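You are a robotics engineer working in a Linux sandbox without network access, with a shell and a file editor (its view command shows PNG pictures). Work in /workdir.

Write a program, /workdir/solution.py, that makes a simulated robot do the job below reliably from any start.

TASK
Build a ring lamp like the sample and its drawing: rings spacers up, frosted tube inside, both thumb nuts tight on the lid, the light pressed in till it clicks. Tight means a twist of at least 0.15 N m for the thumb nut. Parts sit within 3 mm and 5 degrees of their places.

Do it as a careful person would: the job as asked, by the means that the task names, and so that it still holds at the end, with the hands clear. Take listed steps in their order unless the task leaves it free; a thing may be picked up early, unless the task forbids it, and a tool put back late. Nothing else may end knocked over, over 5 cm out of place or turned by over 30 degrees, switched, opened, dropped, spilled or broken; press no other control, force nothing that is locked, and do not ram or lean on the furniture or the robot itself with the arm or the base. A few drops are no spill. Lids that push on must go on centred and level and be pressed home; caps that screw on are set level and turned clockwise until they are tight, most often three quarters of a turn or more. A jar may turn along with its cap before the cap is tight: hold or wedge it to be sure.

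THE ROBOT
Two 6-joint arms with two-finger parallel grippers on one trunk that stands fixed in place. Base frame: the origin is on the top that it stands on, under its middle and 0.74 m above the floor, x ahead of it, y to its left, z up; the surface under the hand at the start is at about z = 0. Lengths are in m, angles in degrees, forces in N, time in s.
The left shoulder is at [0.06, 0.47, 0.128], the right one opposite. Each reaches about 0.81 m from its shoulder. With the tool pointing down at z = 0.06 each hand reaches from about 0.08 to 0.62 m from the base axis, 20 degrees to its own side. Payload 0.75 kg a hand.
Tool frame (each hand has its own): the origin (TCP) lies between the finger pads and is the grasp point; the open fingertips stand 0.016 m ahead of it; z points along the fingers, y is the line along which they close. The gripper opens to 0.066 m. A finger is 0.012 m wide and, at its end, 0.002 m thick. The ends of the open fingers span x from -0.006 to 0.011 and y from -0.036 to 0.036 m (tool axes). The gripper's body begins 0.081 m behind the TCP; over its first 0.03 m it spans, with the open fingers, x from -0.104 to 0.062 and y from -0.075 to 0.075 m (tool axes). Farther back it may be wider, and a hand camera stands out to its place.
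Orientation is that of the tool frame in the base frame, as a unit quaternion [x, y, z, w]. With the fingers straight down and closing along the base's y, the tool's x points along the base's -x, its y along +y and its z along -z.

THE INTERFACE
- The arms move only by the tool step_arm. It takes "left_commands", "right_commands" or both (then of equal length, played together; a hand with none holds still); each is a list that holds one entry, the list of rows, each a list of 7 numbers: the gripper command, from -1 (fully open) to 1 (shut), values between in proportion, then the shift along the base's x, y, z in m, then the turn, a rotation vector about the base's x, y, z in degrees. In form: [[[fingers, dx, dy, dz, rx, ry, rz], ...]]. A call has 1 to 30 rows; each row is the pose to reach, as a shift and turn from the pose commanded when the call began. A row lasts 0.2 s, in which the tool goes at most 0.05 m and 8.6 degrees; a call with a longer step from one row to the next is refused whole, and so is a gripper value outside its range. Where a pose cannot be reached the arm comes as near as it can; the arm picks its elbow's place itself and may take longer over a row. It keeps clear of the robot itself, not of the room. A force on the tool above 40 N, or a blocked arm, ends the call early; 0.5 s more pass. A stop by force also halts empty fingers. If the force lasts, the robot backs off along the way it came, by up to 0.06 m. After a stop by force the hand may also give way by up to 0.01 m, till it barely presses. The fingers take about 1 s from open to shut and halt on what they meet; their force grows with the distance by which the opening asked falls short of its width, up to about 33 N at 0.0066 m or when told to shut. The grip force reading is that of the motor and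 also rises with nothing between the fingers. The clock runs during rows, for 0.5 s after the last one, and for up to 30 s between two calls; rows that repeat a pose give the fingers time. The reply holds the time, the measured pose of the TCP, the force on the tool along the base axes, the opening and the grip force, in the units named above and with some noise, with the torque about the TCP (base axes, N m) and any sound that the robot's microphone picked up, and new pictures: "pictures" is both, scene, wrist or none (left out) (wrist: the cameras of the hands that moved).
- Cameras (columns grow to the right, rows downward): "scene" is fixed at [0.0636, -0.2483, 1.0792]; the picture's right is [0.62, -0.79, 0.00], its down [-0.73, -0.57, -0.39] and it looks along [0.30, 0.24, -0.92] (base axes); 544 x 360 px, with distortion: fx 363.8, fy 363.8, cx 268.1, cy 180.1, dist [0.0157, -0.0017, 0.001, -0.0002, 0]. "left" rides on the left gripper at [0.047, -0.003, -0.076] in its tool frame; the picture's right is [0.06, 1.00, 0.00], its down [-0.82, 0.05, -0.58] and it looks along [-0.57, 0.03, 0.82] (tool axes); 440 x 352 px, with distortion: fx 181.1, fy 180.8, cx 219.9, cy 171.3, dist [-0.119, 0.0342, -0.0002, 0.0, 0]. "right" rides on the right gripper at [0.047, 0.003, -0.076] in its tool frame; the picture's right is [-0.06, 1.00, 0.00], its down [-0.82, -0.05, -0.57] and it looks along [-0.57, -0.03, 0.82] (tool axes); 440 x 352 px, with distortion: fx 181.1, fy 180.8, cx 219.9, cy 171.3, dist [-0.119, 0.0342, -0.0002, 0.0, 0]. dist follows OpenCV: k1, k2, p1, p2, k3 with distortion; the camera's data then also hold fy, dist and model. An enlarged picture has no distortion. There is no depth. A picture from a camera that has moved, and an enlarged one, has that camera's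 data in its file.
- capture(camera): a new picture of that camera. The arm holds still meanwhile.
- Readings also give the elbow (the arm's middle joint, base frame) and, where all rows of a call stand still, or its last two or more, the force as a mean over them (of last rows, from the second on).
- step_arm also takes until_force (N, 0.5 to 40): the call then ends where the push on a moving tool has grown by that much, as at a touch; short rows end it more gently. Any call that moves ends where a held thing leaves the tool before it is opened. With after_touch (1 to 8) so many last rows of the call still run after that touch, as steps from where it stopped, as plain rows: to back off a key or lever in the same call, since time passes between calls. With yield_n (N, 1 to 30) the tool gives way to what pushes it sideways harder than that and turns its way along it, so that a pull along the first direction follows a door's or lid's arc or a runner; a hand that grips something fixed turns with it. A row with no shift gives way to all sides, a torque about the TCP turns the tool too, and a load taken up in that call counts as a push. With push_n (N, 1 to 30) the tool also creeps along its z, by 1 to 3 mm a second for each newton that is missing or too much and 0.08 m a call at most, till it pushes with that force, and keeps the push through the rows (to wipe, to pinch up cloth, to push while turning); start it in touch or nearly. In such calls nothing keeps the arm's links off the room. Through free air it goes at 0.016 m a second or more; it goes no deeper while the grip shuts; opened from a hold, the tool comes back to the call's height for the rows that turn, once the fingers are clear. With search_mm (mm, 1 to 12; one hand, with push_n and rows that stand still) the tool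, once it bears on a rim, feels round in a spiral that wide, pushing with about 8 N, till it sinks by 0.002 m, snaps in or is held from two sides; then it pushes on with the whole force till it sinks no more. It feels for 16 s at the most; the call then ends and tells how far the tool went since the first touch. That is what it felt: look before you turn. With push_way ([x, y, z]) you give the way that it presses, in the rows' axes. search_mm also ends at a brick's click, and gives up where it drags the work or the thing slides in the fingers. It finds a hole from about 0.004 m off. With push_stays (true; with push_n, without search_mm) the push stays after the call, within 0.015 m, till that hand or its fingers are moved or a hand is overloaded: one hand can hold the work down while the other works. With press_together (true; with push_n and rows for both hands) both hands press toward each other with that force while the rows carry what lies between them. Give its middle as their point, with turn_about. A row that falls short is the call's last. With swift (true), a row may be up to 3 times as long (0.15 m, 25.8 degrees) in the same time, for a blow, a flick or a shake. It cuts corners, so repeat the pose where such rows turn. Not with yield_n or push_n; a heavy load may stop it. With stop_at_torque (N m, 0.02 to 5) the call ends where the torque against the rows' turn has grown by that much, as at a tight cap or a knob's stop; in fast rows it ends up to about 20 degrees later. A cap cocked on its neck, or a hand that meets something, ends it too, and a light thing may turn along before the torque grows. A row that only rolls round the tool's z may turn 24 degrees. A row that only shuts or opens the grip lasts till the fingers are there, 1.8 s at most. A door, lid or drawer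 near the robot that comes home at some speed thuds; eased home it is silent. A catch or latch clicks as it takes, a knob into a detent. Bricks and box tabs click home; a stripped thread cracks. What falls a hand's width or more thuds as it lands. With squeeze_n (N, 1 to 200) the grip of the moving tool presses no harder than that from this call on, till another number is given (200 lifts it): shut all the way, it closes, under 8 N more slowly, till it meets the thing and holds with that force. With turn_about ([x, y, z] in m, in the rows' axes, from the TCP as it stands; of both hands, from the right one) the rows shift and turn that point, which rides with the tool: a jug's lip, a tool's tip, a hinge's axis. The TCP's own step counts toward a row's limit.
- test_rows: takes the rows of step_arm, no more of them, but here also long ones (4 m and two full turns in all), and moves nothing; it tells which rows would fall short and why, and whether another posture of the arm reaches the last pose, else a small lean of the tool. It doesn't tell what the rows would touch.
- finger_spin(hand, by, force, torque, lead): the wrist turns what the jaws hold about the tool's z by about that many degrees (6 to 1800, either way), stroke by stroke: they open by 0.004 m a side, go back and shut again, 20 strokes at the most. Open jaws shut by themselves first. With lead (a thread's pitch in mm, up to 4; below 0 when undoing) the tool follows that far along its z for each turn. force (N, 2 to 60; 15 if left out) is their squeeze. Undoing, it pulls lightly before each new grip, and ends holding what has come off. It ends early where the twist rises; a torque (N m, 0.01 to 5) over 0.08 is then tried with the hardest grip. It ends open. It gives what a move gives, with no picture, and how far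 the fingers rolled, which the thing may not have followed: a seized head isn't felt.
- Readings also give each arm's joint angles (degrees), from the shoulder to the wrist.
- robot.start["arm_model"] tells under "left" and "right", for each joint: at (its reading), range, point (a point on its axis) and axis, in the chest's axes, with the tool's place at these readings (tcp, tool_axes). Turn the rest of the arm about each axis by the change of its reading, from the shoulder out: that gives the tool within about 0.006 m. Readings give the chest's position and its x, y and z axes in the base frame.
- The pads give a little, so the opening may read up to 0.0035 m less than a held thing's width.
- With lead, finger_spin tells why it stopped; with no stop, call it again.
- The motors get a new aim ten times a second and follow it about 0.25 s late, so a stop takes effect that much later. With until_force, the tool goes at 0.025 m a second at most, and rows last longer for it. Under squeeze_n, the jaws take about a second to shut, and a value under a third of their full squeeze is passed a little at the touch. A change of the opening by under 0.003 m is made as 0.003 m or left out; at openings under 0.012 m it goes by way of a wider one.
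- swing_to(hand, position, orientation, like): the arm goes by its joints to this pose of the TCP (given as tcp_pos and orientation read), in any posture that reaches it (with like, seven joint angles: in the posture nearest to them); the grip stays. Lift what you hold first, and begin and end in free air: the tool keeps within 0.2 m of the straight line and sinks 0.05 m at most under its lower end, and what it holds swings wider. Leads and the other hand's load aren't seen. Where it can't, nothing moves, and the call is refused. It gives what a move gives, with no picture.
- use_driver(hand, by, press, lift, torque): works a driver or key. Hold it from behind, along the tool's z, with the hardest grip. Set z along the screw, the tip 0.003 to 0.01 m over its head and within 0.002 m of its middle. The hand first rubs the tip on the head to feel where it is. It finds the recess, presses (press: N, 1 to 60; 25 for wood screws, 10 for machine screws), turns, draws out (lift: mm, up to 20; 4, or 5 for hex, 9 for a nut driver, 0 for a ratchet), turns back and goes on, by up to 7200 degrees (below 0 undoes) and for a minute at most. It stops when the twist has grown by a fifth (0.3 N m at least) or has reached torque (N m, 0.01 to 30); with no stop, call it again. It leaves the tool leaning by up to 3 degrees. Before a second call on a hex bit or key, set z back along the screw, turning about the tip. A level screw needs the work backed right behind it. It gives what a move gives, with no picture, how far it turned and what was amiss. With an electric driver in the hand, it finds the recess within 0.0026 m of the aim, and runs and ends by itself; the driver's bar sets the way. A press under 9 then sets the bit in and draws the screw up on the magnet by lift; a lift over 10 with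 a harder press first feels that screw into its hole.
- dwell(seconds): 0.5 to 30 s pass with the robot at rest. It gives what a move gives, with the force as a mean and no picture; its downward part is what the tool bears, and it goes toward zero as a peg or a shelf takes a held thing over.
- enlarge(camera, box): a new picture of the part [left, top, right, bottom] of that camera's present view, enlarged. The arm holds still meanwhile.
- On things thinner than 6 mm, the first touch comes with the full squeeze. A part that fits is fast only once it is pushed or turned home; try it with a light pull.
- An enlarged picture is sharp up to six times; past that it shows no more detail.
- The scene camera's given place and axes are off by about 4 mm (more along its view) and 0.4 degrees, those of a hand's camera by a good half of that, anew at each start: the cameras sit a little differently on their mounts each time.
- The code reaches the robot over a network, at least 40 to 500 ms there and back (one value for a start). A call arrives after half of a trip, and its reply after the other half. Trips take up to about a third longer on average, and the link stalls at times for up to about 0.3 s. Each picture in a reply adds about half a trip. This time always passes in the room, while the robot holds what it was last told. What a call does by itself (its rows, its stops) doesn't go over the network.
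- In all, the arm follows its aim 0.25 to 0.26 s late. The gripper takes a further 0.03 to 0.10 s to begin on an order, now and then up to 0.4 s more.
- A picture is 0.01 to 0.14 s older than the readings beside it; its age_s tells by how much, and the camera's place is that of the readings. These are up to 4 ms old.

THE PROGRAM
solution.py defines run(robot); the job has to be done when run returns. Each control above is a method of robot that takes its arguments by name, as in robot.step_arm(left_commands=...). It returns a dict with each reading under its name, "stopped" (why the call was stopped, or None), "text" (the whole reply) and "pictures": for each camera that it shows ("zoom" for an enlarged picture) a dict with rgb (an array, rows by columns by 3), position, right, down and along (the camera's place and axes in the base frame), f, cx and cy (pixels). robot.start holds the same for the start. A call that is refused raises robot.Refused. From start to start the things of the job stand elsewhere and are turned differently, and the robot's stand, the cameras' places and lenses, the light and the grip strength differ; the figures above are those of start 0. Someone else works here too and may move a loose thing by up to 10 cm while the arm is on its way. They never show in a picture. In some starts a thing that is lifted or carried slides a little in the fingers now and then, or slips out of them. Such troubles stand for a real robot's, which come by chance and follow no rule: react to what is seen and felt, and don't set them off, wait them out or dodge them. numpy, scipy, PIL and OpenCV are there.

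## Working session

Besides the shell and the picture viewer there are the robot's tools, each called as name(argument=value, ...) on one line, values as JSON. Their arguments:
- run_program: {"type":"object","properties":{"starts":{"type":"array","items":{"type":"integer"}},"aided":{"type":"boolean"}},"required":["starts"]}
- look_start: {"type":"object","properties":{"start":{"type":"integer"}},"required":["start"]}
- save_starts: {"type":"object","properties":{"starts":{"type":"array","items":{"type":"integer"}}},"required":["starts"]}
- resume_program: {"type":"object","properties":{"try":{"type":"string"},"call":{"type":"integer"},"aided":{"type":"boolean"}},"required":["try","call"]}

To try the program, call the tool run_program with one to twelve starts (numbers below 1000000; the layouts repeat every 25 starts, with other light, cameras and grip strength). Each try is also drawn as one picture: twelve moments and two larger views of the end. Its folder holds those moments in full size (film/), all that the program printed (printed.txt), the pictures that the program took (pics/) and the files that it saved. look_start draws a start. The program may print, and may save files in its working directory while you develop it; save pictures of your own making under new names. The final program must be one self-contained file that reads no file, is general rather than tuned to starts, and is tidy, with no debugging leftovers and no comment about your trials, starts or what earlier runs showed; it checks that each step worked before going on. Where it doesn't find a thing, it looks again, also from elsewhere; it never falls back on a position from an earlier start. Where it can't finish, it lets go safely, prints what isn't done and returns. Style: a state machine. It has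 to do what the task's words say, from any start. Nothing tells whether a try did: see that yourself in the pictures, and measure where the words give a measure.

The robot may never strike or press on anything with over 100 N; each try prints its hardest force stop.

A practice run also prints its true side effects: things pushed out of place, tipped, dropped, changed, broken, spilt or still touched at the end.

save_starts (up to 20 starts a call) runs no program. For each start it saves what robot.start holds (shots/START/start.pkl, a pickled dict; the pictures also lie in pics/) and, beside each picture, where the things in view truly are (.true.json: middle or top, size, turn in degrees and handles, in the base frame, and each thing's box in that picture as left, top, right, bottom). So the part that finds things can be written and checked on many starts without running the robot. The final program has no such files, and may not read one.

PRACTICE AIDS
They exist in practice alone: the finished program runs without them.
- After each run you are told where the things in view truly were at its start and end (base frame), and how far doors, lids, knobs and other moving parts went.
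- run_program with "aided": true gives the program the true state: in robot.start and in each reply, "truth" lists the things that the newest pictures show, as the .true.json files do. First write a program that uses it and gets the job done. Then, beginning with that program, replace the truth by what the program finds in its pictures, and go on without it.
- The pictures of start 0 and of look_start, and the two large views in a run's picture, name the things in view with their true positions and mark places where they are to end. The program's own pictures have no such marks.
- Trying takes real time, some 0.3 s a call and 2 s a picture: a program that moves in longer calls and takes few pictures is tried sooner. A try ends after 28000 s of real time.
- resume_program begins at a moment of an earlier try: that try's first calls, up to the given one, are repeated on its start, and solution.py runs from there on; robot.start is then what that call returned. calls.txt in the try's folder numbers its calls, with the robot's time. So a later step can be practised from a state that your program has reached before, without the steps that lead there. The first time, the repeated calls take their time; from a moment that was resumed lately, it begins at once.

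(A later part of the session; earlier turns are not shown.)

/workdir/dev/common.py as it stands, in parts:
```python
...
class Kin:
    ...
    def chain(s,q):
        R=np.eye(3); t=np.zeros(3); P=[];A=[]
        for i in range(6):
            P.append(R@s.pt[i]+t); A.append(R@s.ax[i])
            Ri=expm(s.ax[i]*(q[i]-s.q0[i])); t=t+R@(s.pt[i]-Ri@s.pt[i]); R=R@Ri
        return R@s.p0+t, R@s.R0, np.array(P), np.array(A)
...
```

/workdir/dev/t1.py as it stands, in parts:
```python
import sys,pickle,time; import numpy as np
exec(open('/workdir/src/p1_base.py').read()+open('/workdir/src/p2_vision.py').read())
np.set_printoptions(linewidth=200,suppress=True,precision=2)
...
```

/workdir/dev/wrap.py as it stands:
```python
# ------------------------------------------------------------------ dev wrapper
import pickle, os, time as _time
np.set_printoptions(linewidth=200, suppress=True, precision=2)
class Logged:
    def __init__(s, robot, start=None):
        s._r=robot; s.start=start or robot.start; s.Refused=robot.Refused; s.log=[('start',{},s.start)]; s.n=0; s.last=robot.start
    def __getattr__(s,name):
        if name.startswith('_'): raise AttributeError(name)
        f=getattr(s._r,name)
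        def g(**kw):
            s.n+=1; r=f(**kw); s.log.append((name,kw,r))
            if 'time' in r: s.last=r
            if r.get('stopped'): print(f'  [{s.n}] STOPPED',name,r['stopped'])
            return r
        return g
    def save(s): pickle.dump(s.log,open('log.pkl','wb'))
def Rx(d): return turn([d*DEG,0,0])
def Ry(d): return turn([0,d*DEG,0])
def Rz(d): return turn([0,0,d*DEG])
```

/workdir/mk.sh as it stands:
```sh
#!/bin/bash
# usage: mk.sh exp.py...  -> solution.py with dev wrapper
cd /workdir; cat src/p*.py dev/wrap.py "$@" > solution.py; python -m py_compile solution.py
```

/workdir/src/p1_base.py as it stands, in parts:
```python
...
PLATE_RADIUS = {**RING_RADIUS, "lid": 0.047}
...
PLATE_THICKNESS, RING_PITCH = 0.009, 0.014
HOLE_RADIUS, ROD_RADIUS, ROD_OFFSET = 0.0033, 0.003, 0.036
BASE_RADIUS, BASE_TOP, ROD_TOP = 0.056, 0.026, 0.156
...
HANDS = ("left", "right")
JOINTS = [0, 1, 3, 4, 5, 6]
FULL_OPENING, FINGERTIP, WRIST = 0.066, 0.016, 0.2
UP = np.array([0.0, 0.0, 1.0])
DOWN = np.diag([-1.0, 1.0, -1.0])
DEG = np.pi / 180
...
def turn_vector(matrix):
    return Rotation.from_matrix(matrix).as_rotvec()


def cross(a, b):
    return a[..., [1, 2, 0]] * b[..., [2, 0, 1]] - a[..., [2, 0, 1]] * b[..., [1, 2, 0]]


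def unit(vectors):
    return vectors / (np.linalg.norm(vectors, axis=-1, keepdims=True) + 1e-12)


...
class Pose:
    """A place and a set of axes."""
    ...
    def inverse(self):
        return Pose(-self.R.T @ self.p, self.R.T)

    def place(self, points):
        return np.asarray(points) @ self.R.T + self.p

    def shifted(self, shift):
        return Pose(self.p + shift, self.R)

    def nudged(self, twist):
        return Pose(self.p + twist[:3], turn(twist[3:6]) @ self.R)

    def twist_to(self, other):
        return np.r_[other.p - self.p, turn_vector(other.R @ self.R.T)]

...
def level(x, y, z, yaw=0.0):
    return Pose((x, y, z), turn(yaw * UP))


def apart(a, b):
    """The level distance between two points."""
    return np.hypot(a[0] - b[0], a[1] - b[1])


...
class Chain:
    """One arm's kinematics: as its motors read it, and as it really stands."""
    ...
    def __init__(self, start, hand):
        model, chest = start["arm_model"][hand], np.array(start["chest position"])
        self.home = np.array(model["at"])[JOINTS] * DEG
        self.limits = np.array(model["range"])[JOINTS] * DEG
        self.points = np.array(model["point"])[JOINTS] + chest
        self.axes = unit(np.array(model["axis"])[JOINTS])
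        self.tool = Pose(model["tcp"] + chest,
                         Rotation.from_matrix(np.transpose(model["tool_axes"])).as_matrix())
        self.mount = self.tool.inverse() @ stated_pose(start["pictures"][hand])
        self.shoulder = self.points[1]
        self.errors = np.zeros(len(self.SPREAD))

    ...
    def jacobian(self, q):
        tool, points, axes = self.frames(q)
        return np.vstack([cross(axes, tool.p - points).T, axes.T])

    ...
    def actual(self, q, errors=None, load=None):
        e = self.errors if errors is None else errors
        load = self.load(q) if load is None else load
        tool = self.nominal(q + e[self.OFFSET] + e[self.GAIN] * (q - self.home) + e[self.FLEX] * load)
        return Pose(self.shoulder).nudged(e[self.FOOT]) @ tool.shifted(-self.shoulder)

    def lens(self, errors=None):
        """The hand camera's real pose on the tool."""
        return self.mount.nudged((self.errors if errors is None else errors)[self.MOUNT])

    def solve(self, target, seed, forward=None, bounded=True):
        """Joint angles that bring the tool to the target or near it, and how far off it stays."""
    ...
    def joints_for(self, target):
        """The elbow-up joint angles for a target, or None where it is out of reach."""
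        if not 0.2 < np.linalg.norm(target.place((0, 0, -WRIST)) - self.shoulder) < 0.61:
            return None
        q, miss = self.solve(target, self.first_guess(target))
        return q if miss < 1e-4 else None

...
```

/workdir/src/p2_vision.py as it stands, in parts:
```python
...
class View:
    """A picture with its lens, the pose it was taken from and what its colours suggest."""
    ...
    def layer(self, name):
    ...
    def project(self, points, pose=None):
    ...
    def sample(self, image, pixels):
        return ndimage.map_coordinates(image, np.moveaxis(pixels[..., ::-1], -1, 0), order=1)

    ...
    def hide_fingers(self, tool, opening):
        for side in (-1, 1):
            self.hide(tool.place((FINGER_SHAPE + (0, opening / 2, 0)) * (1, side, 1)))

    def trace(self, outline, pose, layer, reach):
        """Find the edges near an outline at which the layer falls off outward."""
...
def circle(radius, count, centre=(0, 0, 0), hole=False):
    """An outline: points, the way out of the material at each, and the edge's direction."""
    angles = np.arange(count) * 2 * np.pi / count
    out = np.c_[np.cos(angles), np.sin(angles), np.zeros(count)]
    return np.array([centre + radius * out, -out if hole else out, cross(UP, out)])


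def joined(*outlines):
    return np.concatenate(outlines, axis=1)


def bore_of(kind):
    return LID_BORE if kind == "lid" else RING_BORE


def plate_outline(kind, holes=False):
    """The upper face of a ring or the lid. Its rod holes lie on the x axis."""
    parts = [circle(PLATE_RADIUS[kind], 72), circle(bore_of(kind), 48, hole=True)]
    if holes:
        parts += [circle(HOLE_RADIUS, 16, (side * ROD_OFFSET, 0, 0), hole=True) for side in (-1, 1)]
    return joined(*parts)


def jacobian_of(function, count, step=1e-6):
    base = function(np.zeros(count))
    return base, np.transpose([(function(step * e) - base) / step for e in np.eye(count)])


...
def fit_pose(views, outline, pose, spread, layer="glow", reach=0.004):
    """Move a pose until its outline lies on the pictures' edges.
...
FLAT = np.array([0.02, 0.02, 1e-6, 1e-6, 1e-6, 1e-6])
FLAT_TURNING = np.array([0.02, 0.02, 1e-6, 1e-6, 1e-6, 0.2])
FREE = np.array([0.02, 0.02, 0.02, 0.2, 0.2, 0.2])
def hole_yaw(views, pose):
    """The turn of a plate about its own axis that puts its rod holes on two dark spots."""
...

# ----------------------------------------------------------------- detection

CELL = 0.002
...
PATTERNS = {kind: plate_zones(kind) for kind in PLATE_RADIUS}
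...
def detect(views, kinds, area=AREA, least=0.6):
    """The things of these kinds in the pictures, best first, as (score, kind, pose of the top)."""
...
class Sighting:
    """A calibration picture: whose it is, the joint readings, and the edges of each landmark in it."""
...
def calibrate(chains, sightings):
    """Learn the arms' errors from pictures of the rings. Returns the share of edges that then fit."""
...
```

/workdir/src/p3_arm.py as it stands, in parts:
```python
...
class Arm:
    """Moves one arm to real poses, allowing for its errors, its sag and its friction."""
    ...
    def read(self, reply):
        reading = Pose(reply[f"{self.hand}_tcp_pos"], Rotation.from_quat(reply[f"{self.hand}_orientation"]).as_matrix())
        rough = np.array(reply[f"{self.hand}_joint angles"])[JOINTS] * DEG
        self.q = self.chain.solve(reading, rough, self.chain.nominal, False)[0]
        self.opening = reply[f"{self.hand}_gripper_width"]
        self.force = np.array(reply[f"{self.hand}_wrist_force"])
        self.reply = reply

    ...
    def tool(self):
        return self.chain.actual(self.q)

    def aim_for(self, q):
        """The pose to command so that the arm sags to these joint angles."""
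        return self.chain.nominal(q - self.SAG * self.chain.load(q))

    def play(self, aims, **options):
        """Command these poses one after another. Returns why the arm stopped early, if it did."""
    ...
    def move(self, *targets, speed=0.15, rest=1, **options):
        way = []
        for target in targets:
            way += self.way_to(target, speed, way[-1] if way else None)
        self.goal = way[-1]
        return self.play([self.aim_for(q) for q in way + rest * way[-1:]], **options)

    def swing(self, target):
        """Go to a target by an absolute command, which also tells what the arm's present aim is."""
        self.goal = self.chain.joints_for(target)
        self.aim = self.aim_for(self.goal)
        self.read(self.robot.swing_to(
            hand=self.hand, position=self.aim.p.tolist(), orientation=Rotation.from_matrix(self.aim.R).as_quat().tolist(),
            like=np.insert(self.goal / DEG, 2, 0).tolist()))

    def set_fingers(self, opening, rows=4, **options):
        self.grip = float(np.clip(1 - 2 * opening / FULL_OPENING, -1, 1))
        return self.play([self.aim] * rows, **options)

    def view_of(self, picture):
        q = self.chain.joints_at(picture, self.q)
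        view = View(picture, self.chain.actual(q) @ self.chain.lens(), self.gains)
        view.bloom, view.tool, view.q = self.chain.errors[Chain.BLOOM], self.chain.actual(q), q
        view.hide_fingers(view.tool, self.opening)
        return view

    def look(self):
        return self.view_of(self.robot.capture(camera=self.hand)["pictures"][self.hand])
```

run_program(starts=[8,2], aided=true)

```text
start 8: the program ran to its end; ended at 445 s after 214 calls; force stops 0; side effects: none; picture: runs/009_start8/film.png
truly, at the start (base frame, m): lamp base middle [0.368, 0.035, 0.078], turned -92.0 degrees; frosted tube middle [0.41, -0.469, 0.055], turned -96.0 degrees; lamp lid middle [0.236, 0.474, 0.005], turned -13.0 degrees; small lamp ring middle [0.189, -0.142, 0.007], turned -75.0 degrees; medium lamp ring middle [0.275, 0.33, 0.007], turned -130.0 degrees; large lamp ring middle [0.452, -0.139, 0.007], turned -71.0 degrees; widest lamp ring middle [0.43, 0.2, 0.007], turned -20.0 degrees; widest lamp ring middle [0.259, -0.305, 0.007], turned -95.0 degrees; large lamp ring middle [0.44, 0.404, 0.007], turned -41.0 degrees; medium lamp ring middle [0.548, -0.32, 0.007], turned -108.0 degrees; small lamp ring middle [0.22, 0.175, 0.007], turned -161.0 degrees; thumb nut middle [0.192, 0.061, 0.008], turned -129.0 degrees; thumb nut middle [0.24, -0.044, 0.008], turned -79.0 degrees; lamp light middle [0.477, -0.015, 0.018], turned -75.0 degrees
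truly, at the end (base frame, m): lamp base middle [0.368, 0.035, 0.078], turned -92.0 degrees; frosted tube middle [0.41, -0.469, 0.055], turned -96.0 degrees; lamp lid middle [0.236, 0.474, 0.005], turned -13.0 degrees; small lamp ring middle [0.189, -0.142, 0.007], turned -75.0 degrees; medium lamp ring middle [0.275, 0.33, 0.007], turned -130.0 degrees; large lamp ring middle [0.452, -0.139, 0.007], turned -71.0 degrees; widest lamp ring middle [0.43, 0.2, 0.007], turned -20.0 degrees; widest lamp ring middle [0.259, -0.305, 0.007], turned -95.0 degrees; large lamp ring middle [0.44, 0.404, 0.007], turned -41.0 degrees; medium lamp ring middle [0.548, -0.32, 0.007], turned -108.0 degrees; small lamp ring middle [0.22, 0.175, 0.007], turned -161.0 degrees; thumb nut middle [0.192, 0.061, 0.008], turned -129.0 degrees; thumb nut middle [0.24, -0.044, 0.008], turned -79.0 degrees; lamp light middle [0.477, -0.015, 0.018], turned -75.0 degrees
left A lat [3.2  1.13 1.84 1.21 0.84 1.65 1.31] z [4.44 1.96 1.06 1.18 2.22 2.3  1.33] rot [0.6  0.33 0.42 0.24 0.33 0.52 0.38]
left B lat [3.56 1.4  1.25 1.14 1.61 1.36 1.97] z [2.81 0.3  1.68 1.2  0.86 2.1  2.31] rot [0.63 0.33 0.38 0.28 0.26 0.45 0.47]
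left C lat [2.92 1.15 1.33 1.86 1.32 1.67 1.56] z [3.9  1.71 3.21 2.23 0.79 1.7  0.96] rot [0.57 0.26 0.45 0.3  0.19 0.28 0.31]
right A lat [2.69 1.14 1.42 1.15 1.08 1.34 1.36] z [4.19 2.24 1.88 1.8  1.97 1.57 1.13] rot [0.47 0.45 0.47 0.31 0.34 0.44 0.44]
right B lat [2.65 1.14 1.26 1.05 1.04 0.62 0.87] z [4.47 1.12 1.45 3.1  2.59 1.49 1.94] rot [0.47 0.3  0.29 0.41 0.26 0.29 0.24]
right C lat [3.2  0.82 0.98 1.7  1.41 1.36 1.36] z [6.08 1.37 2.05 2.03 1.46 0.74 1.33] rot [0.53 0.25 0.38 0.32 0.31 0.25 0.28]

start 2: the program ran to its end; ended at 480 s after 214 calls; force stops 0; side effects: none; picture: runs/009_start2/film.png
truly, at the start (base frame, m): lamp base middle [0.355, 0.026, 0.078], turned -92.0 degrees; frosted tube middle [0.324, -0.315, 0.055], turned -77.0 degrees; lamp lid middle [0.383, 0.465, 0.005], turned 25.0 degrees; small lamp ring middle [0.278, -0.151, 0.007], turned -86.0 degrees; medium lamp ring middle [0.194, 0.343, 0.007], turned -99.0 degrees; large lamp ring middle [0.428, -0.151, 0.007], turned -76.0 degrees; widest lamp ring middle [0.427, 0.197, 0.007], turned -13.0 degrees; widest lamp ring middle [0.165, -0.299, 0.007], turned -97.0 degrees; large lamp ring middle [0.448, 0.374, 0.007], turned -47.0 degrees; medium lamp ring middle [0.491, -0.314, 0.007], turned -103.0 degrees; small lamp ring middle [0.259, 0.21, 0.007], turned -166.0 degrees; thumb nut middle [0.197, 0.091, 0.008], turned -94.0 degrees; thumb nut middle [0.196, 0.017, 0.008], turned -73.0 degrees; lamp light middle [0.473, 0.046, 0.018], turned -63.0 degrees
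truly, at the end (base frame, m): lamp base middle [0.355, 0.026, 0.078], turned -92.0 degrees; frosted tube middle [0.324, -0.315, 0.055], turned -77.0 degrees; lamp lid middle [0.383, 0.465, 0.005], turned 25.0 degrees; small lamp ring middle [0.278, -0.151, 0.007], turned -86.0 degrees; medium lamp ring middle [0.194, 0.343, 0.007], turned -99.0 degrees; large lamp ring middle [0.428, -0.151, 0.007], turned -76.0 degrees; widest lamp ring middle [0.427, 0.197, 0.007], turned -13.0 degrees; widest lamp ring middle [0.165, -0.299, 0.007], turned -97.0 degrees; large lamp ring middle [0.448, 0.374, 0.007], turned -47.0 degrees; medium lamp ring middle [0.491, -0.314, 0.007], turned -103.0 degrees; small lamp ring middle [0.259, 0.21, 0.007], turned -166.0 degrees; thumb nut middle [0.197, 0.091, 0.008], turned -94.0 degrees; thumb nut middle [0.196, 0.017, 0.008], turned -73.0 degrees; lamp light middle [0.473, 0.046, 0.018], turned -63.0 degrees
left A lat [3.65 0.92 0.99 1.61 1.26 1.42 1.32] z [4.59 0.87 0.94 2.12 2.94 2.98 1.82] rot [0.63 0.24 0.28 0.45 0.34 0.5  0.29]
left B lat [3.56 1.81 1.21 1.06 1.24 1.18 1.02] z [3.06 0.29 1.89 3.   1.68 1.94 1.75] rot [0.55 0.35 0.24 0.34 0.32 0.27 0.36]
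left C lat [3.   0.99 0.94 0.81 1.07 1.12 0.95] z [3.5  0.45 1.14 1.49 0.91 1.24 0.83] rot [0.43 0.25 0.32 0.33 0.3  0.32 0.23]
right A lat [2.53 0.93 0.99 0.67 0.71 2.03 0.86] z [4.63 0.91 0.92 0.58 0.76 1.67 3.27] rot [0.4  0.22 0.36 0.32 0.3  0.34 0.28]
right B lat [2.35 1.37 0.94 1.23 1.24 0.84 1.03] z [4.85 1.44 1.58 1.94 1.07 1.16 0.97] rot [0.5  0.33 0.37 0.36 0.22 0.27 0.27]
right C lat [1.81 0.73 0.8  0.86 0.99 0.87 0.91] z [6.08 1.74 1.79 2.59 2.63 2.15 1.79] rot [0.63 0.31 0.28 0.31 0.33 0.32 0.3 ]
```

```bash
cd /workdir; cat > dev/lib.py <<'EOF'
import glob,sys,pickle,time
exec(''.join(open(f).read() for f in sorted(glob.glob('/workdir/src/p*.py')))+open('/workdir/dev/wrap.py').read())
def load(run): return pickle.load(open(glob.glob(f'/workdir/runs/{run}*/log.pkl')[0],'rb'))
def reading(r,h): return Pose(r[h+'_tcp_pos'],Rotation.from_quat(r[h+'_orientation']).as_matrix())
def qof(c,r,h): return c.solve(reading(r,h),np.array(r[h+'_joint angles'])[JOINTS]*DEG,c.nominal,False)[0]
def aims(log,h):
    aim=None
    for i,l in enumerate(log):
        name,kw,r=l[:3]
        if name=='swing_to' and kw['hand']==h: aim=Pose(kw['position'],Rotation.from_quat(kw['orientation']).as_matrix()); yield i,aim,r
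        if name=='step_arm' and h+'_commands' in kw and aim is not None:
            w=kw[h+'_commands'][0][-1]; aim=aim.nudged(np.r_[w[1:4],np.array(w[4:])*DEG]); yield i,aim,r
EOF
cat > dev/a6.py <<'EOF'
exec(open('/workdir/dev/lib.py').read())
for run in ('009_start8','009_start2'):
  log=load(run)
  for h in HANDS:
    c=Chain(log[0][2],h); D=[];T=[];L=[]
    for i,aim,r in aims(log,h):
        q=qof(c,r,h); qc=c.solve(aim,q,c.nominal,False)[0]; D.append((q-qc)/DEG); T.append(c.jacobian(q).T@np.r_[r[h+'_wrist_force'],r[h+'_moment']]); L.append(c.load(q))
    D,T,L=map(np.array,(D,T,L)); D=D[1:-1];T=T[1:-1];L=L[1:-1]
    print(run,h,'mean',D.mean(0),'sd',D.std(0),'load',L.mean(0),'T sd',T.std(0))
    print('  corr',np.array([np.corrcoef(D[:,j],T[:,j])[0,1] for j in range(6)]))
    if run=='009_start8' and h=='left':
        print(np.corrcoef(D.T)); print(np.corrcoef(T.T))
        for d,t in list(zip(D,T))[:22]: print(d,t)
EOF
python dev/a6.py
```

```text
009_start8 left mean [ 0.08  1.2   0.5   0.18  0.08 -0.02] sd [0.16 0.38 0.33 0.15 0.21 0.19] load [ 0.    6.85  3.58  0.29  0.15 -0.  ] T sd [0.37 0.63 1.45 0.16 1.   0.05]
  corr [0.29 0.01 0.49 0.15 0.28 0.49]
[[ 1.    0.33 -0.2  -0.31  0.14  0.32]
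 [ 0.33  1.   -0.48 -0.14  0.26  0.06]
 [-0.2  -0.48  1.   -0.02 -0.45 -0.08]
 [-0.31 -0.14 -0.02  1.   -0.12 -0.37]
 [ 0.14  0.26 -0.45 -0.12  1.    0.24]
 [ 0.32  0.06 -0.08 -0.37  0.24  1.  ]]
[[ 1.   -0.5  -0.71 -0.1  -0.71 -0.1 ]
 [-0.5   1.    0.76  0.61  0.61  0.24]
 [-0.71  0.76  1.    0.74  0.98  0.2 ]
 [-0.1   0.61  0.74  1.    0.71  0.34]
 [-0.71  0.61  0.98  0.71  1.    0.18]
 [-0.1   0.24  0.2   0.34  0.18  1.  ]]
[0.27 1.76 0.17 0.15 0.11 0.04] [ 0.82 -0.3  -2.59 -0.09 -1.99  0.01]
[ 0.24  1.76  0.2   0.37  0.06 -0.  ] [ 0.58 -0.15 -2.47 -0.12 -2.04  0.09]
[ 0.26  1.75  0.34  0.19 -0.05 -0.04] [ 0.51 -0.44 -2.66 -0.11 -1.97  0.05]
[ 0.27  1.78  0.39  0.04  0.06 -0.02] [ 0.23  0.53 -0.82 -0.12 -1.   -0.08]
[ 0.24  1.78  0.47 -0.05  0.33  0.04] [ 0.17  0.93  0.2   0.04 -0.35 -0.01]
[0.21 1.75 0.46 0.22 0.52 0.07] [-0.26  1.37  1.39  0.08  0.44  0.03]
[0.19 1.69 0.35 0.35 0.63 0.1 ] [-0.2   1.49  1.63  0.27  0.62  0.06]
[ 0.11  1.89 -0.07  0.4   0.25  0.27] [ 0.72  0.09 -2.    0.03 -1.73  0.06]
[ 0.21  1.6   0.52  0.46 -0.05  0.12] [ 0.78 -0.63 -2.78 -0.   -1.97  0.11]
[ 0.29  1.35  1.02  0.23  0.08 -0.11] [-0.18  0.81  1.29  0.18  0.63 -0.06]
[ 0.33  1.1   1.16  0.25  0.06 -0.2 ] [-0.02  1.4   2.    0.22  1.   -0.05]
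[ 0.32  0.86  1.19  0.29 -0.12 -0.33] [ 0.5   0.57  0.78  0.2   0.42 -0.08]
[ 0.32  0.67  1.12  0.32 -0.27 -0.47] [-0.2   0.97  1.58  0.18  0.78 -0.08]
[ 0.3   0.46  1.13  0.09 -0.23 -0.04] [ 0.18  0.12  1.13  0.28  0.87 -0.04]
[-0.35  0.28  0.6   0.37  0.01 -0.4 ] [-0.11 -0.56  0.07 -0.05  0.35 -0.1 ]
[-0.27  0.52  0.57  0.36 -0.03 -0.28] [-0.35 -0.33  0.54 -0.06  0.58 -0.08]
[-0.18  0.71  0.61  0.35 -0.09 -0.14] [ 0.2  -0.01  0.42  0.19  0.35  0.01]
[-0.05  0.9   0.68  0.13  0.    0.03] [-0.55  0.47  0.72 -0.07  0.33 -0.03]
[ 0.07  1.08  0.74 -0.09  0.09  0.21] [-0.29  0.4   0.72  0.01  0.39  0.  ]
[ 0.23  1.31  0.68 -0.26  0.16  0.39] [-0.11  0.05 -0.32 -0.13 -0.25 -0.01]
[ 0.36  1.51  0.62 -0.27  0.21  0.54] [ 0.6   0.63 -0.69  0.12 -0.84  0.03]
[ 0.21  1.06  0.02  0.17 -0.08  0.11] [ 0.79 -0.94 -1.72  0.02 -0.94 -0.  ]
009_start8 right mean [ 0.01  1.13  0.51  0.18  0.18 -0.02] sd [0.14 0.36 0.4  0.13 0.25 0.2 ] load [0.   7.54 3.56 0.3  0.14 0.  ] T sd [0.51 0.8  1.71 0.15 1.3  0.05]
  corr [ 0.11 -0.16  0.42  0.17  0.27  0.61]
009_start2 left mean [ 0.03  1.23  0.41  0.22  0.11 -0.03] sd [0.19 0.33 0.27 0.13 0.19 0.2 ] load [0.   6.84 3.58 0.29 0.15 0.  ] T sd [0.44 0.6  1.38 0.15 0.96 0.05]
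  corr [0.44 0.09 0.58 0.07 0.31 0.65]
009_start2 right mean [-0.01  1.09  0.51  0.1   0.13  0.01] sd [0.13 0.43 0.35 0.11 0.22 0.2 ] load [0.   7.54 3.56 0.29 0.15 0.  ] T sd [0.5  0.73 1.7  0.14 1.32 0.05]
  corr [ 0.36 -0.26  0.53 -0.15  0.21  0.69]
```

```bash
cd /workdir; cat > dev/a7.py <<'EOF'
exec(open('/workdir/dev/lib.py').read())
for run in ('009_start8','009_start2'):
  log=load(run)
  for h in HANDS:
    c=Chain(log[0][2],h); D=[];W=[]
    for i,aim,r in aims(log,h):
        q=qof(c,r,h); qc=c.solve(aim,q,c.nominal,False)[0]; D.append((q-qc)/DEG); W.append(np.r_[r[h+'_wrist_force'],r[h+'_moment']])
    D,W=map(np.array,(D,W)); D=D[1:-1];W=W[1:-1]; X=np.c_[D,np.ones(len(D))]
    B=np.linalg.lstsq(X,W,rcond=None)[0]; print(run,h,'sd',W.std(0),'res',(W-X@B).std(0)); 
    if h=='left': print(B.T)
print(log[5][2]['text'])
EOF
python dev/a7.py
```

```text
009_start8 left sd [2.48 4.37 1.77 0.06 0.05 0.05] res [1.29 2.06 1.05 0.06 0.05 0.04]
[[-1.5   4.13 -3.1  -1.63 -6.83 -0.16 -1.69]
 [ 0.62 -7.12  5.91  1.22 13.15 -0.67  2.64]
 [-0.05  0.16 -4.27 -0.46 -6.2   0.41  2.45]
 [ 0.01  0.02 -0.03 -0.07 -0.05 -0.07  0.02]
 [ 0.02 -0.02 -0.02  0.08 -0.1  -0.01  0.04]
 [ 0.01  0.02  0.01  0.16  0.05  0.15 -0.06]]
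009_start8 right sd [2.84 5.79 2.18 0.06 0.06 0.05] res [1.64 3.12 1.29 0.05 0.05 0.03]
009_start2 left sd [2.29 4.3  1.7  0.06 0.06 0.05] res [0.95 1.56 0.79 0.05 0.05 0.04]
[[-1.16  3.24 -5.86 -1.69 -7.31 -0.86  0.4 ]
 [-0.48 -6.44 10.86  1.09 13.24  0.29  0.22]
 [-0.08 -0.54 -6.57 -1.4  -6.03 -0.53  4.27]
 [ 0.01 -0.01 -0.12 -0.17 -0.06 -0.07  0.12]
 [-0.02 -0.01 -0.09  0.06 -0.08 -0.02  0.05]
 [ 0.02 -0.01 -0.04  0.06 -0.    0.19  0.02]]
009_start2 right sd [2.92 5.87 2.1  0.06 0.06 0.06] res [1.26 2.35 1.27 0.06 0.06 0.04]
time: 9.7
left_tcp_pos: [0.3507, 0.0606, 0.1902]
left_orientation: [-0.001, 0.985, 0.0, 0.174]
left_wrist_force: [5.7, -9.3, 1.7]
left_moment: [-0.03, 0.02, -0.03]
left_gripper_width: 0.066
left_grip_force: 0.1
left_joint angles: [61.5, 21.7, 0.0, 69.7, -17.7, 79.4, 63.4]
left_elbow: [0.139, 0.324, 0.385]
right_tcp_pos: [0.2522, -0.2498, 0.25]
right_orientation: [0.0, 1.0, 0.0, 0.0]
right_wrist_force: [3.7, 2.8, 2.1]
right_moment: [0.0, -0.01, 0.09]
right_gripper_width: 0.066
right_grip_force: 0.0
right_joint angles: [48.9, -12.6, 0.0, 99.5, 0.0, 93.1, 48.8]
right_elbow: [0.0552, -0.4751, 0.4341]
left joints allow a turn about the tool's z of: [230.0, -110.0]
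chest position: [0.0003, -0.0001, 0.1279]
chest axes: [[1.0, 0.0, 0.0], [0.0, 1.0, 0.0], [0.0, 0.0, 1.0]]
```

```bash
cd /workdir; cat > dev/design.py <<'EOF'
exec(open('/workdir/dev/lib.py').read())
import json
st=load('009_start8')[0][2]; c=Chain(st,'left'); rng=np.random.default_rng(1)
LAY=[]
for s in range(25):
    T={}
    for cam in ['scene','left','right']:
        for t in json.load(open(f'shots/{s}/pics/000_{cam}.true.json'))['things']: T[(t['name'],tuple(t['centre']))]=t
    P=np.array([t['centre'] for t in T.values() if 'ring' in t['name']]); LAY+= [P,P*[1,-1,1]]
def pose(x,y,z,yaw,a,b): return Pose((x,y,z),Ry(b)@Rx(a)@Rz(yaw)@DOWN)
def J_of(q,cam):
    f=(lambda e:c.actual(q,e,ld)@c.lens(e)) if cam else (lambda e:c.actual(q,e,ld)); ld=c.load(q); P=f(np.zeros(31))
    J=jacobian_of(lambda e:P.twist_to(f(e)),31)[1]*Chain.SPREAD
    G=np.zeros((6,3)); G[0,0]=G[1,1]=0.01; G[5,2]=0.02; G[:3,2]=0.02*cross(UP,P.p)
    return np.c_[J,G]
def visible(P,pts):
    v=View(st['pictures']['left'],P@c.lens(),np.ones(3)); v.hide_fingers(P,0.066)
    out=[]
    for L in pts:
        px=v.project(L[:,None]+circle(0.035,8)[0]); out.append(((v.sample(v.clear,px).min(1)>0.9)&(unit(v.pose.p-L)[:,2]>0.6)).sum())
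    return np.array(out)
C=[]
while len(C)<500:
    k=(round(rng.uniform(0.18,0.46),2),round(rng.uniform(0.02,0.48),2),rng.choice([0.19,0.2,0.22,0.25]),rng.choice(np.arange(-180,181,15)),rng.choice([-25,-15,0,15,25]),rng.choice([-25,-15,0,15,25]))
    P=pose(*k); q=c.joints_for(P)
    if q is None or q[2]<32*DEG or abs(q[5])>160*DEG or abs(q[3])>60*DEG or q[4]>118*DEG or q[2]>140*DEG: continue
    n=visible(P,LAY)
    if np.percentile(n,10)<2: continue
    C.append((k,J_of(q,True)/np.repeat([0.0003,0.06*DEG],3)[:,None]*np.sqrt(min(n.mean(),4)/3),n.mean(),q))
TK=[]
for k in [(0.35,0.06,0.18,y,0,-20) for y in (0,180)]*3+[(0.35,-0.0,0.17,y,0,0) for y in (0,60,-60)]+[(x,y,0.03,w,0,0) for x,y in((0.22,0.17),(0.48,0.2),(0.25,0.33),(0.46,0.38),(0.3,0.49),(0.2,0.03)) for w in (-90,0,90)]:
    q=c.joints_for(pose(*k))
    if q is not None: TK.append(J_of(q,False)/np.repeat([0.001,0.3*DEG],3)[:,None])
M=sum(J.T@J for J in TK)/len(TK)/6
for N in (8,10,12):
    S=list(rng.choice(len(C),N,replace=False)); I=[J.T@J for _,J,_,_ in C]
    for it in range(3):
        for i in range(N):
            H=np.eye(34)+sum(I[j] for k,j in enumerate(S) if k!=i)
            S[i]=int(np.argmin([np.trace(np.linalg.solve(H+Ij,M))+1e3*(j in S and j!=S[i]) for j,Ij in enumerate(I)]))
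    H=np.eye(34)+sum(I[j] for j in S); print(N,np.sqrt(np.trace(np.linalg.solve(H,M))))
    if N>=10:
        for j in sorted(S,key=lambda j:C[j][3][5]): print('  ',tuple(float(v) for v in C[j][0]),round(C[j][2],1),(C[j][3]/DEG).round())
EOF
python dev/design.py
```

```text
8 0.4280333835415417
10 0.41347746369494276
   (0.38, 0.33, 0.19, -135.0, -15.0, 25.0) 2.2 [  12.   11.   88.   20.  102. -119.]
   (0.28, 0.24, 0.2, -165.0, 25.0, -25.0) 2.5 [ 65.  -1. 104. -32.  92. -91.]
   (0.25, 0.04, 0.25, -150.0, -25.0, -25.0) 2.2 [ 72.   1.  92. -16.  56. -79.]
   (0.36, 0.11, 0.25, -120.0, 25.0, -25.0) 3.6 [ 63.  30.  49. -35. 111. -61.]
   (0.46, 0.47, 0.25, 0.0, -15.0, 0.0) 1.9 [-7.  9. 76. 15. 97. -6.]
   (0.2, 0.19, 0.22, 15.0, -25.0, 25.0) 3.0 [ 42. -12. 112.  35.  82.  57.]
   (0.26, 0.33, 0.22, 60.0, -25.0, -25.0) 2.9 [ 24. -44. 134.  16.  58.  74.]
   (0.26, 0.02, 0.25, 60.0, -15.0, 15.0) 3.8 [ 58.  24.  55.  21.  95. 123.]
   (0.26, 0.15, 0.22, 60.0, 25.0, -25.0) 2.1 [ 73.  13.  82. -30. 103. 136.]
   (0.4, 0.43, 0.19, 180.0, -25.0, -15.0) 2.9 [ -9. -10. 114.  29.  69. 159.]
12 0.4027868682650856
   (0.45, 0.03, 0.25, -180.0, -25.0, -15.0) 2.5 [  46.   30.   47.    7.   75. -137.]
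   (0.38, 0.32, 0.19, 180.0, 15.0, -25.0) 2.5 [  40.   -7.  111.  -29.   70. -128.]
   (0.36, 0.45, 0.25, -120.0, -25.0, 25.0) 2.3 [ -10.    4.   87.   23.  115. -119.]
   (0.28, 0.24, 0.2, -165.0, 25.0, -25.0) 2.5 [ 65.  -1. 104. -32.  92. -91.]
   (0.25, 0.04, 0.25, -150.0, -25.0, -25.0) 2.2 [ 72.   1.  92. -16.  56. -79.]
   (0.36, 0.11, 0.25, -120.0, 25.0, -25.0) 3.6 [ 63.  30.  49. -35. 111. -61.]
   (0.28, 0.25, 0.2, -60.0, 25.0, -25.0) 2.6 [ 65.  -3. 106. -32.  92.  14.]
   (0.26, 0.33, 0.22, 60.0, -25.0, -25.0) 2.9 [ 24. -44. 134.  16.  58.  74.]
   (0.22, 0.05, 0.25, 60.0, -25.0, 0.0) 4.1 [ 65.   2.  87.  11.  69. 122.]
   (0.26, 0.15, 0.22, 60.0, 25.0, -25.0) 2.1 [ 73.  13.  82. -30. 103. 136.]
   (0.35, 0.14, 0.19, 105.0, 0.0, 25.0) 2.2 [ 41.  29.  58.  17. 110. 150.]
   (0.4, 0.43, 0.19, 180.0, -25.0, -15.0) 2.9 [ -9. -10. 114.  29.  69. 159.]
```

```bash
cd /workdir; cat > dev/x1.py <<'EOF'
SURVEY = [(0.26, 0.33, 0.22, 60, -25, -25), (0.26, 0.15, 0.22, 60, 25, -25), (0.26, 0.02, 0.25, 60, -15, 15),
          (0.32, 0.05, 0.23, 0, 0, 0), (0.20, 0.19, 0.22, 15, -25, 25), (0.28, 0.25, 0.20, -60, 25, -25),
          (0.36, 0.11, 0.25, -120, 25, -25), (0.25, 0.04, 0.25, -150, -25, -25), (0.28, 0.24, 0.20, -165, 25, -25),
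          (0.38, 0.33, 0.19, -135, -15, 25), (0.30, 0.45, 0.22, -30, 10, 20), (0.38, 0.42, 0.22, 0, 0, 0)]
def station(arm,x,y,z,yaw,roll,pitch):
    return Pose((x,y*arm.side,z),Ry(pitch)@Rx(roll*arm.side)@Rz(yaw*arm.side)@DOWN)
def park(arm): return station(arm,0.27,0.40,0.25,0,0,0)
def checkpoint(r,name,**state):
    for a in state['A'].values(): a.robot=None
    pickle.dump((r.start,state),open(f'ck_{name}.pkl','wb')); print('checkpoint',name,'call',r.n)
    for a in state['A'].values(): a.robot=r
def restore(robot,path):
    start,state=pickle.load(open(path,'rb')); r=Logged(robot,start)
    for a in state['A'].values(): a.robot=r; a.read(robot.start) if 'left_tcp_pos' in robot.start else None
    return r,state
def survey(r):
    A={h:Arm(r,h) for h in HANDS}; S=[]
    for a in A.values(): a.swing(park(a))
    for a in A.values():
        for s in SURVEY:
            a.move(station(a,*s),speed=0.2,rest=3,pictures='wrist'); v=a.view_of(a.reply['pictures'][a.hand]); S.append(Sighting(a.chain,v.q,v,{}))
        a.move(park(a))
    t=_time.process_time(); print('share',calibrate([a.chain for a in A.values()],S),_time.process_time()-t)
    V=[s.view for s in S]; things=detect(V,PATTERNS,least=0.6)
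    print([(round(s,2),k,(p.p[:2]*1e3).round().tolist()) for s,k,p in things])
    return A,V,things
EOF
cat > dev/e6.py <<'EOF'
def run(robot):
    r=Logged(robot)
    try:
        A,V,things=survey(r)
        base=[p for s,k,p in things if k=='base'][0]
        base=fit_pose(V,circle(BASE_RADIUS,72),base,FLAT).pose; print(base.p*1e3)
        a=A['left']
        a.move(Pose(base.p+[-0.10,0.0,0.2],Ry(-30)@DOWN)); a.set_fingers(0.0)
        a.move(Pose(base.p*[1,1,0]+[-0.085,0.0,0.03],Ry(-30)@DOWN))
        for k in range(22):
            a.move(Pose(base.p*[1,1,0]+[-0.075+0.0015*k,0.0,0.03],Ry(-30)@DOWN),rest=1)
            print(k,((a.tool.p-base.p)*1e3).round(1),a.force,end=' | ')
        a.move(Pose(base.p*[1,1,0]+[-0.085,0.0,0.03],Ry(-30)@DOWN),pictures='both')
    finally:
        r.save()
EOF
./mk.sh dev/x1.py dev/e6.py
```

```text
(no output)
```

run_program(starts=[8], aided=true)

```text
start 8: the program ran to its end; ended at 168 s after 54 calls; force stops 0; side effects: none; picture: runs/010_start8/film.png
truly, at the start (base frame, m): lamp base middle [0.368, 0.035, 0.078], turned -92.0 degrees; frosted tube middle [0.41, -0.469, 0.055], turned -96.0 degrees; lamp lid middle [0.236, 0.474, 0.005], turned -13.0 degrees; small lamp ring middle [0.189, -0.142, 0.007], turned -75.0 degrees; medium lamp ring middle [0.275, 0.33, 0.007], turned -130.0 degrees; large lamp ring middle [0.452, -0.139, 0.007], turned -71.0 degrees; widest lamp ring middle [0.43, 0.2, 0.007], turned -20.0 degrees; widest lamp ring middle [0.259, -0.305, 0.007], turned -95.0 degrees; large lamp ring middle [0.44, 0.404, 0.007], turned -41.0 degrees; medium lamp ring middle [0.548, -0.32, 0.007], turned -108.0 degrees; small lamp ring middle [0.22, 0.175, 0.007], turned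 -161.0 degrees; thumb nut middle [0.192, 0.061, 0.008], turned -129.0 degrees; thumb nut middle [0.24, -0.044, 0.008], turned -79.0 degrees; lamp light middle [0.477, -0.015, 0.018], turned -75.0 degrees
truly, at the end (base frame, m): lamp base middle [0.368, 0.035, 0.078], turned -92.0 degrees; frosted tube middle [0.41, -0.469, 0.055], turned -96.0 degrees; lamp lid middle [0.236, 0.474, 0.005], turned -13.0 degrees; small lamp ring middle [0.189, -0.142, 0.007], turned -75.0 degrees; medium lamp ring middle [0.275, 0.33, 0.007], turned -130.0 degrees; large lamp ring middle [0.452, -0.139, 0.007], turned -71.0 degrees; widest lamp ring middle [0.43, 0.2, 0.007], turned -20.0 degrees; widest lamp ring middle [0.259, -0.305, 0.007], turned -95.0 degrees; large lamp ring middle [0.44, 0.404, 0.007], turned -41.0 degrees; medium lamp ring middle [0.548, -0.32, 0.007], turned -108.0 degrees; small lamp ring middle [0.22, 0.175, 0.007], turned -161.0 degrees; thumb nut middle [0.24, -0.044, 0.008], turned -79.0 degrees; lamp light middle [0.477, -0.015, 0.018], turned -75.0 degrees; large engraved plate middle [0.195, -0.78, 0.064], turned -90.0 degrees; large drilled plate middle [0.327, -0.78, 0.057], turned -90.0 degrees
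share 0.9953202690845276 17.094476476
[(0.99, 'nut', [192.0, 60.0]), (0.99, 'widest', [258.0, -306.0]), (0.98, 'small', [188.0, -142.0]), (0.98, 'large', [452.0, -140.0]), (0.98, 'small', [218.0, 176.0]), (0.98, 'lid', [234.0, 476.0]), (0.97, 'base', [366.0, 36.0]), (0.97, 'nut', [240.0, -44.0]), (0.96, 'widest', [430.0, 200.0]), (0.96, 'large', [440.0, 406.0]), (0.95, 'medium', [548.0, -320.0]), (0.92, 'medium', [274.0, 332.0]), (0.86, 'light', [478.0, -16.0]), (0.71, 'tube', [398.0, -466.0]), (0.69, 'tube', [446.0, -508.0]), (0.67, 'tube', [418.0, -482.0]), (0.67, 'nut', [554.0, 340.0]), (0.66, 'nut', [226.0, -134.0]), (0.66, 'base', [618.0, -198.0]), (0.65, 'base', [626.0, -104.0]), (0.65, 'nut', [154.0, -142.0]), (0.65, 'nut', [248.0, 148.0]), (0.64, 'nut', [250.0, 196.0]), (0.64, 'light', [542.0, -64.0]), (0.64, 'nut', [186.0, 158.0]), (0.63, 'nut', [172.0, -106.0]), (0.63, 'nut', [212.0, 136.0]), (0.63, 'nut', [212.0, 212.0]), (0.63, 'nut', [194.0, -102.0]), (0.63, 'nut', [190.0, -180.0]), (0.61, 'light', [514.0, -514.0])]
[367.72  35.39  26.  ]
0 [-76.7  -0.2   9.3] [-1.1  4.5  0.7] | 1 [-75.7  -0.1   9.1] [-2.5  4.6  1.9] | 2 [-74.    0.3   7.1] [-2.2  6.6  0.3] | 3 [-72.5   0.3   7. ] [-2.8  6.6  1. ] | 4 [-71.9   0.4   7.3] [-2.8  5.6  0.6] | 5 [-71.2   0.1   7.2] [-2.2  4.4  0. ] | 6 [-69.    0.1   7.9] [-2.8  7.7 -0.1] | 7 [-67.3   0.5   8.2] [-2.9  5.3  0.8] | 8 [-66.2   0.5   8.3] [-2.4  7.   0.4] | 9 [-66.   -1.6   8. ] [-3.8  5.7  0.5] | 10 [-65.9  -1.7   7.7] [-3.7  6.6  1.1] | 11 [-65.9  -2.3   7.9] [-3.9  5.5 -0.1] | 12 [-65.9  -2.8   7.4] [-5.   6.8  1.1] | 13 [-65.7  -4.2   7.5] [-5.5  6.1  0.3] | 14 [-65.7  -4.4   7.5] [-6.   7.   0.3] | 15 [-65.6  -5.    7. ] [-7.2  7.3  0.9] | 16 [-65.5  -5.3   7. ] [-6.3  6.2  1. ] | 17 [-65.7  -6.5   6.7] [-7.1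  4.6  1. ] | 18 [-65.5  -6.7   4.6] [-7.7  5.   1.5] | 19 [-65.5  -7.    4.6] [-7.6  3.8  0.7] | 20 [-65.4  -7.3   4.7] [-7.9  6.9  0.3] | 21 [-65.5  -8.3   5.2] [-8.6  7.2  1. ] |
```

```bash
cd /workdir; python - <<'EOF'
s=open('src/p2_vision.py').read()
s=s.replace('''def jacobian_of(''','''def rod_outline(camera, floor=0.0, inner=-1.0, outer=BASE_RADIUS):
    """The rods' sides, as far as a camera sees them against the plate at the height floor above the base."""
    heights = np.arange(floor + 0.003, ROD_TOP - BASE_TOP - 0.001, 0.0015)
    parts = []
    for rod, side in itertools.product((-1, 1), repeat=2):
        axis = heights[:, None] * UP + (rod * ROD_OFFSET, 0, 0)
        across = side * unit(cross(UP, axis - camera))
        points = axis + ROD_RADIUS * across
        behind = camera + (points - camera) * (camera[2] - floor) / np.maximum(camera[2] - points[:, 2:], 1e-3)
        radius = np.hypot(behind[:, 0], behind[:, 1])
        backed = (radius > inner + 0.004) & (radius < outer - 0.004)
        parts.append(np.array([points, -across, 0 * points + UP])[:, backed])
    return joined(*parts)


def base_outline(camera):
    return joined(circle(BASE_RADIUS, 72), rod_outline(camera))


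def jacobian_of(''',1)
s=s.replace('''# ----------------------------------------------------------------- detection
''','''def rod_yaw(views, pose):
    """The turn of the base that puts its rods on two dark lines."""
    def darkness(angle):
        turned, drops = pose @ level(0, 0, 0, angle), []
        for view in views:
            points, inward, _ = rod_outline(turned.inverse().place(view.pose.p))
            beside, on = (view.project(turned.place(points + k * ROD_RADIUS * inward)) for k in (-0.8, 1))
            drops.append((view.sample(view.layer("glow"), beside) - view.sample(view.layer("glow"), on))
                         * (view.sample(view.clear, on) > 0.9))
        return np.concatenate(drops).sum()

    return max(np.arange(0, 180, 2) * DEG, key=darkness)


# ----------------------------------------------------------------- detection
''',1)
open('src/p2_vision.py','w').write(s)
s=open('src/p3_arm.py').read()
s=s.replace('''    def swing(self''','''    def settle(self, target, tolerance, tries=8):
        """Correct the aim until the tool stands at the target. Returns how far off it stays, sideways."""
        for _ in range(tries):
            miss = self.tool.twist_to(target)
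            if np.hypot(*miss[:2]) < tolerance and abs(miss[2]) < 3 * tolerance:
                break
            self.play([self.aim.nudged(0.8 * miss)] * 2)
        return apart(self.tool.p, target.p)

    def slide(self, shift, step=0.004, rest=1, **options):
        """Shift the present aim along a straight line."""
        count = int(np.linalg.norm(shift) / step) + 1
        self.goal = self.chain.solve(self.chain.actual(self.goal).shifted(shift), self.goal)[0]
        way = self.chain.jacobian(self.q) @ np.linalg.solve(self.chain.jacobian(self.q), np.r_[shift, 0, 0, 0])
        here = self.tool
        aims = []
        for share in np.arange(1, count + 1) / count:
            q = self.chain.solve(here.shifted(share * np.array(shift)), self.q, bounded=False)[0]
            aims.append(self.aim.nudged(self.aim_for(self.q).twist_to(self.aim_for(q))))
        return self.play(aims + rest * aims[-1:], **options)

    def swing(self''',1)
s=s.replace('''        way = self.chain.jacobian(self.q) @ np.linalg.solve(self.chain.jacobian(self.q), np.r_[shift, 0, 0, 0])
''','')
s=s.replace('''    def look(self):
        return self.view_of(self.robot.capture(camera=self.hand)["pictures"][self.hand])
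''','''    def look(self):
        return self.view_of(self.robot.capture(camera=self.hand)["pictures"][self.hand])

    def look_from(self, *poses):
        self.move(*poses, rest=3, pictures="wrist")
        return self.view_of(self.reply["pictures"][self.hand])
''')
open('src/p3_arm.py','w').write(s)
EOF
cat >> dev/x1.py <<'EOF'
def overlay(name,view,items,k=2):
    im=cv2.resize(np.clip(view.rgb,0,255).astype(np.uint8)[...,::-1],None,fx=k,fy=k,interpolation=cv2.INTER_CUBIC).copy()
    im[cv2.resize(view.clear,None,fx=k,fy=k)<0.5,0]=110
    for o,p in items:
        o=o(p.inverse().place(view.pose.p)) if callable(o) else o
        for u in view.project(p.place(o[0])): cv2.circle(im,tuple(np.clip((u+0.5)*k*16-8,-1e6,1e6).astype(int).tolist()),12,(0,0,255),-1,cv2.LINE_AA,4)
    cv2.imwrite(name+'.png',im)
def pp(p): return f'{p.p*1e3} {turn_vector(p.R)/DEG}'
def ring_grasp(kind,side,flip,lean):
    """tool pose in the ring's axes"""
    R=Rx(lean)@Rz(90+180*flip)@DOWN
    low=min((R@np.array([x,0,FINGERTIP]))[2] for x in(-0.006,0.006))
    mid=(R@np.array([0,0,FINGERTIP-0.004]))[1]
    return Pose((side*(bore_of(kind)+PLATE_RADIUS[kind])/2,-mid,-PLATE_THICKNESS+0.001-low),R)
EOF
cat > dev/e7.py <<'EOF'
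def run(robot):
    r=Logged(robot)
    try:
        A,V,things=survey(r)
        base=[p for s,k,p in things if k=='base'][0]
        base=fit_pose(V,circle(BASE_RADIUS,72),base,FLAT).pose
        base=base@level(0,0,0,rod_yaw(V,base)); f=fit_pose(V,base_outline,base,FLAT_TURNING); base=f.pose; print('base',pp(base),f.share,f.count)
        plates=[]
        for s,k,p in things:
            if k in PLATE_RADIUS and s>0.8:
                p=fit_pose(V,plate_outline(k),p,FLAT).pose; plates.append((k,p@level(0,0,0,hole_yaw(V,p)[0])))
        lamp={}
        for a in A.values():
            W=[a.look_from(Pose(base.p*[1,1,0]+[x,y*a.side,z],Rz(yaw*a.side)@Ry(pitch)@DOWN)) for x,y,z,yaw,pitch in ((-0.06,0.03,0.19,0,-10),(-0.02,0.09,0.19,-70,-10),(0.0,0.04,0.2,0,-15))]
            for i,w in enumerate(W): f=fit_pose([w],base_outline,base,FREE); print(a.hand,pp(f.pose),f.share,f.count); overlay(f'b{a.hand}{i}',w,[(base_outline,f.pose)])
            f=fit_pose(W,base_outline,base,FREE); print(a.hand,'all',pp(f.pose),f.share,f.count); lamp[a.hand]=f.pose
            a.move(park(a))
        checkpoint(r,'survey',A=A,base=base,plates=plates,lamp=lamp,things=things)
    finally:
        r.save()
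EOF
./mk.sh dev/x1.py dev/e7.py
```

```text
(no output)
```

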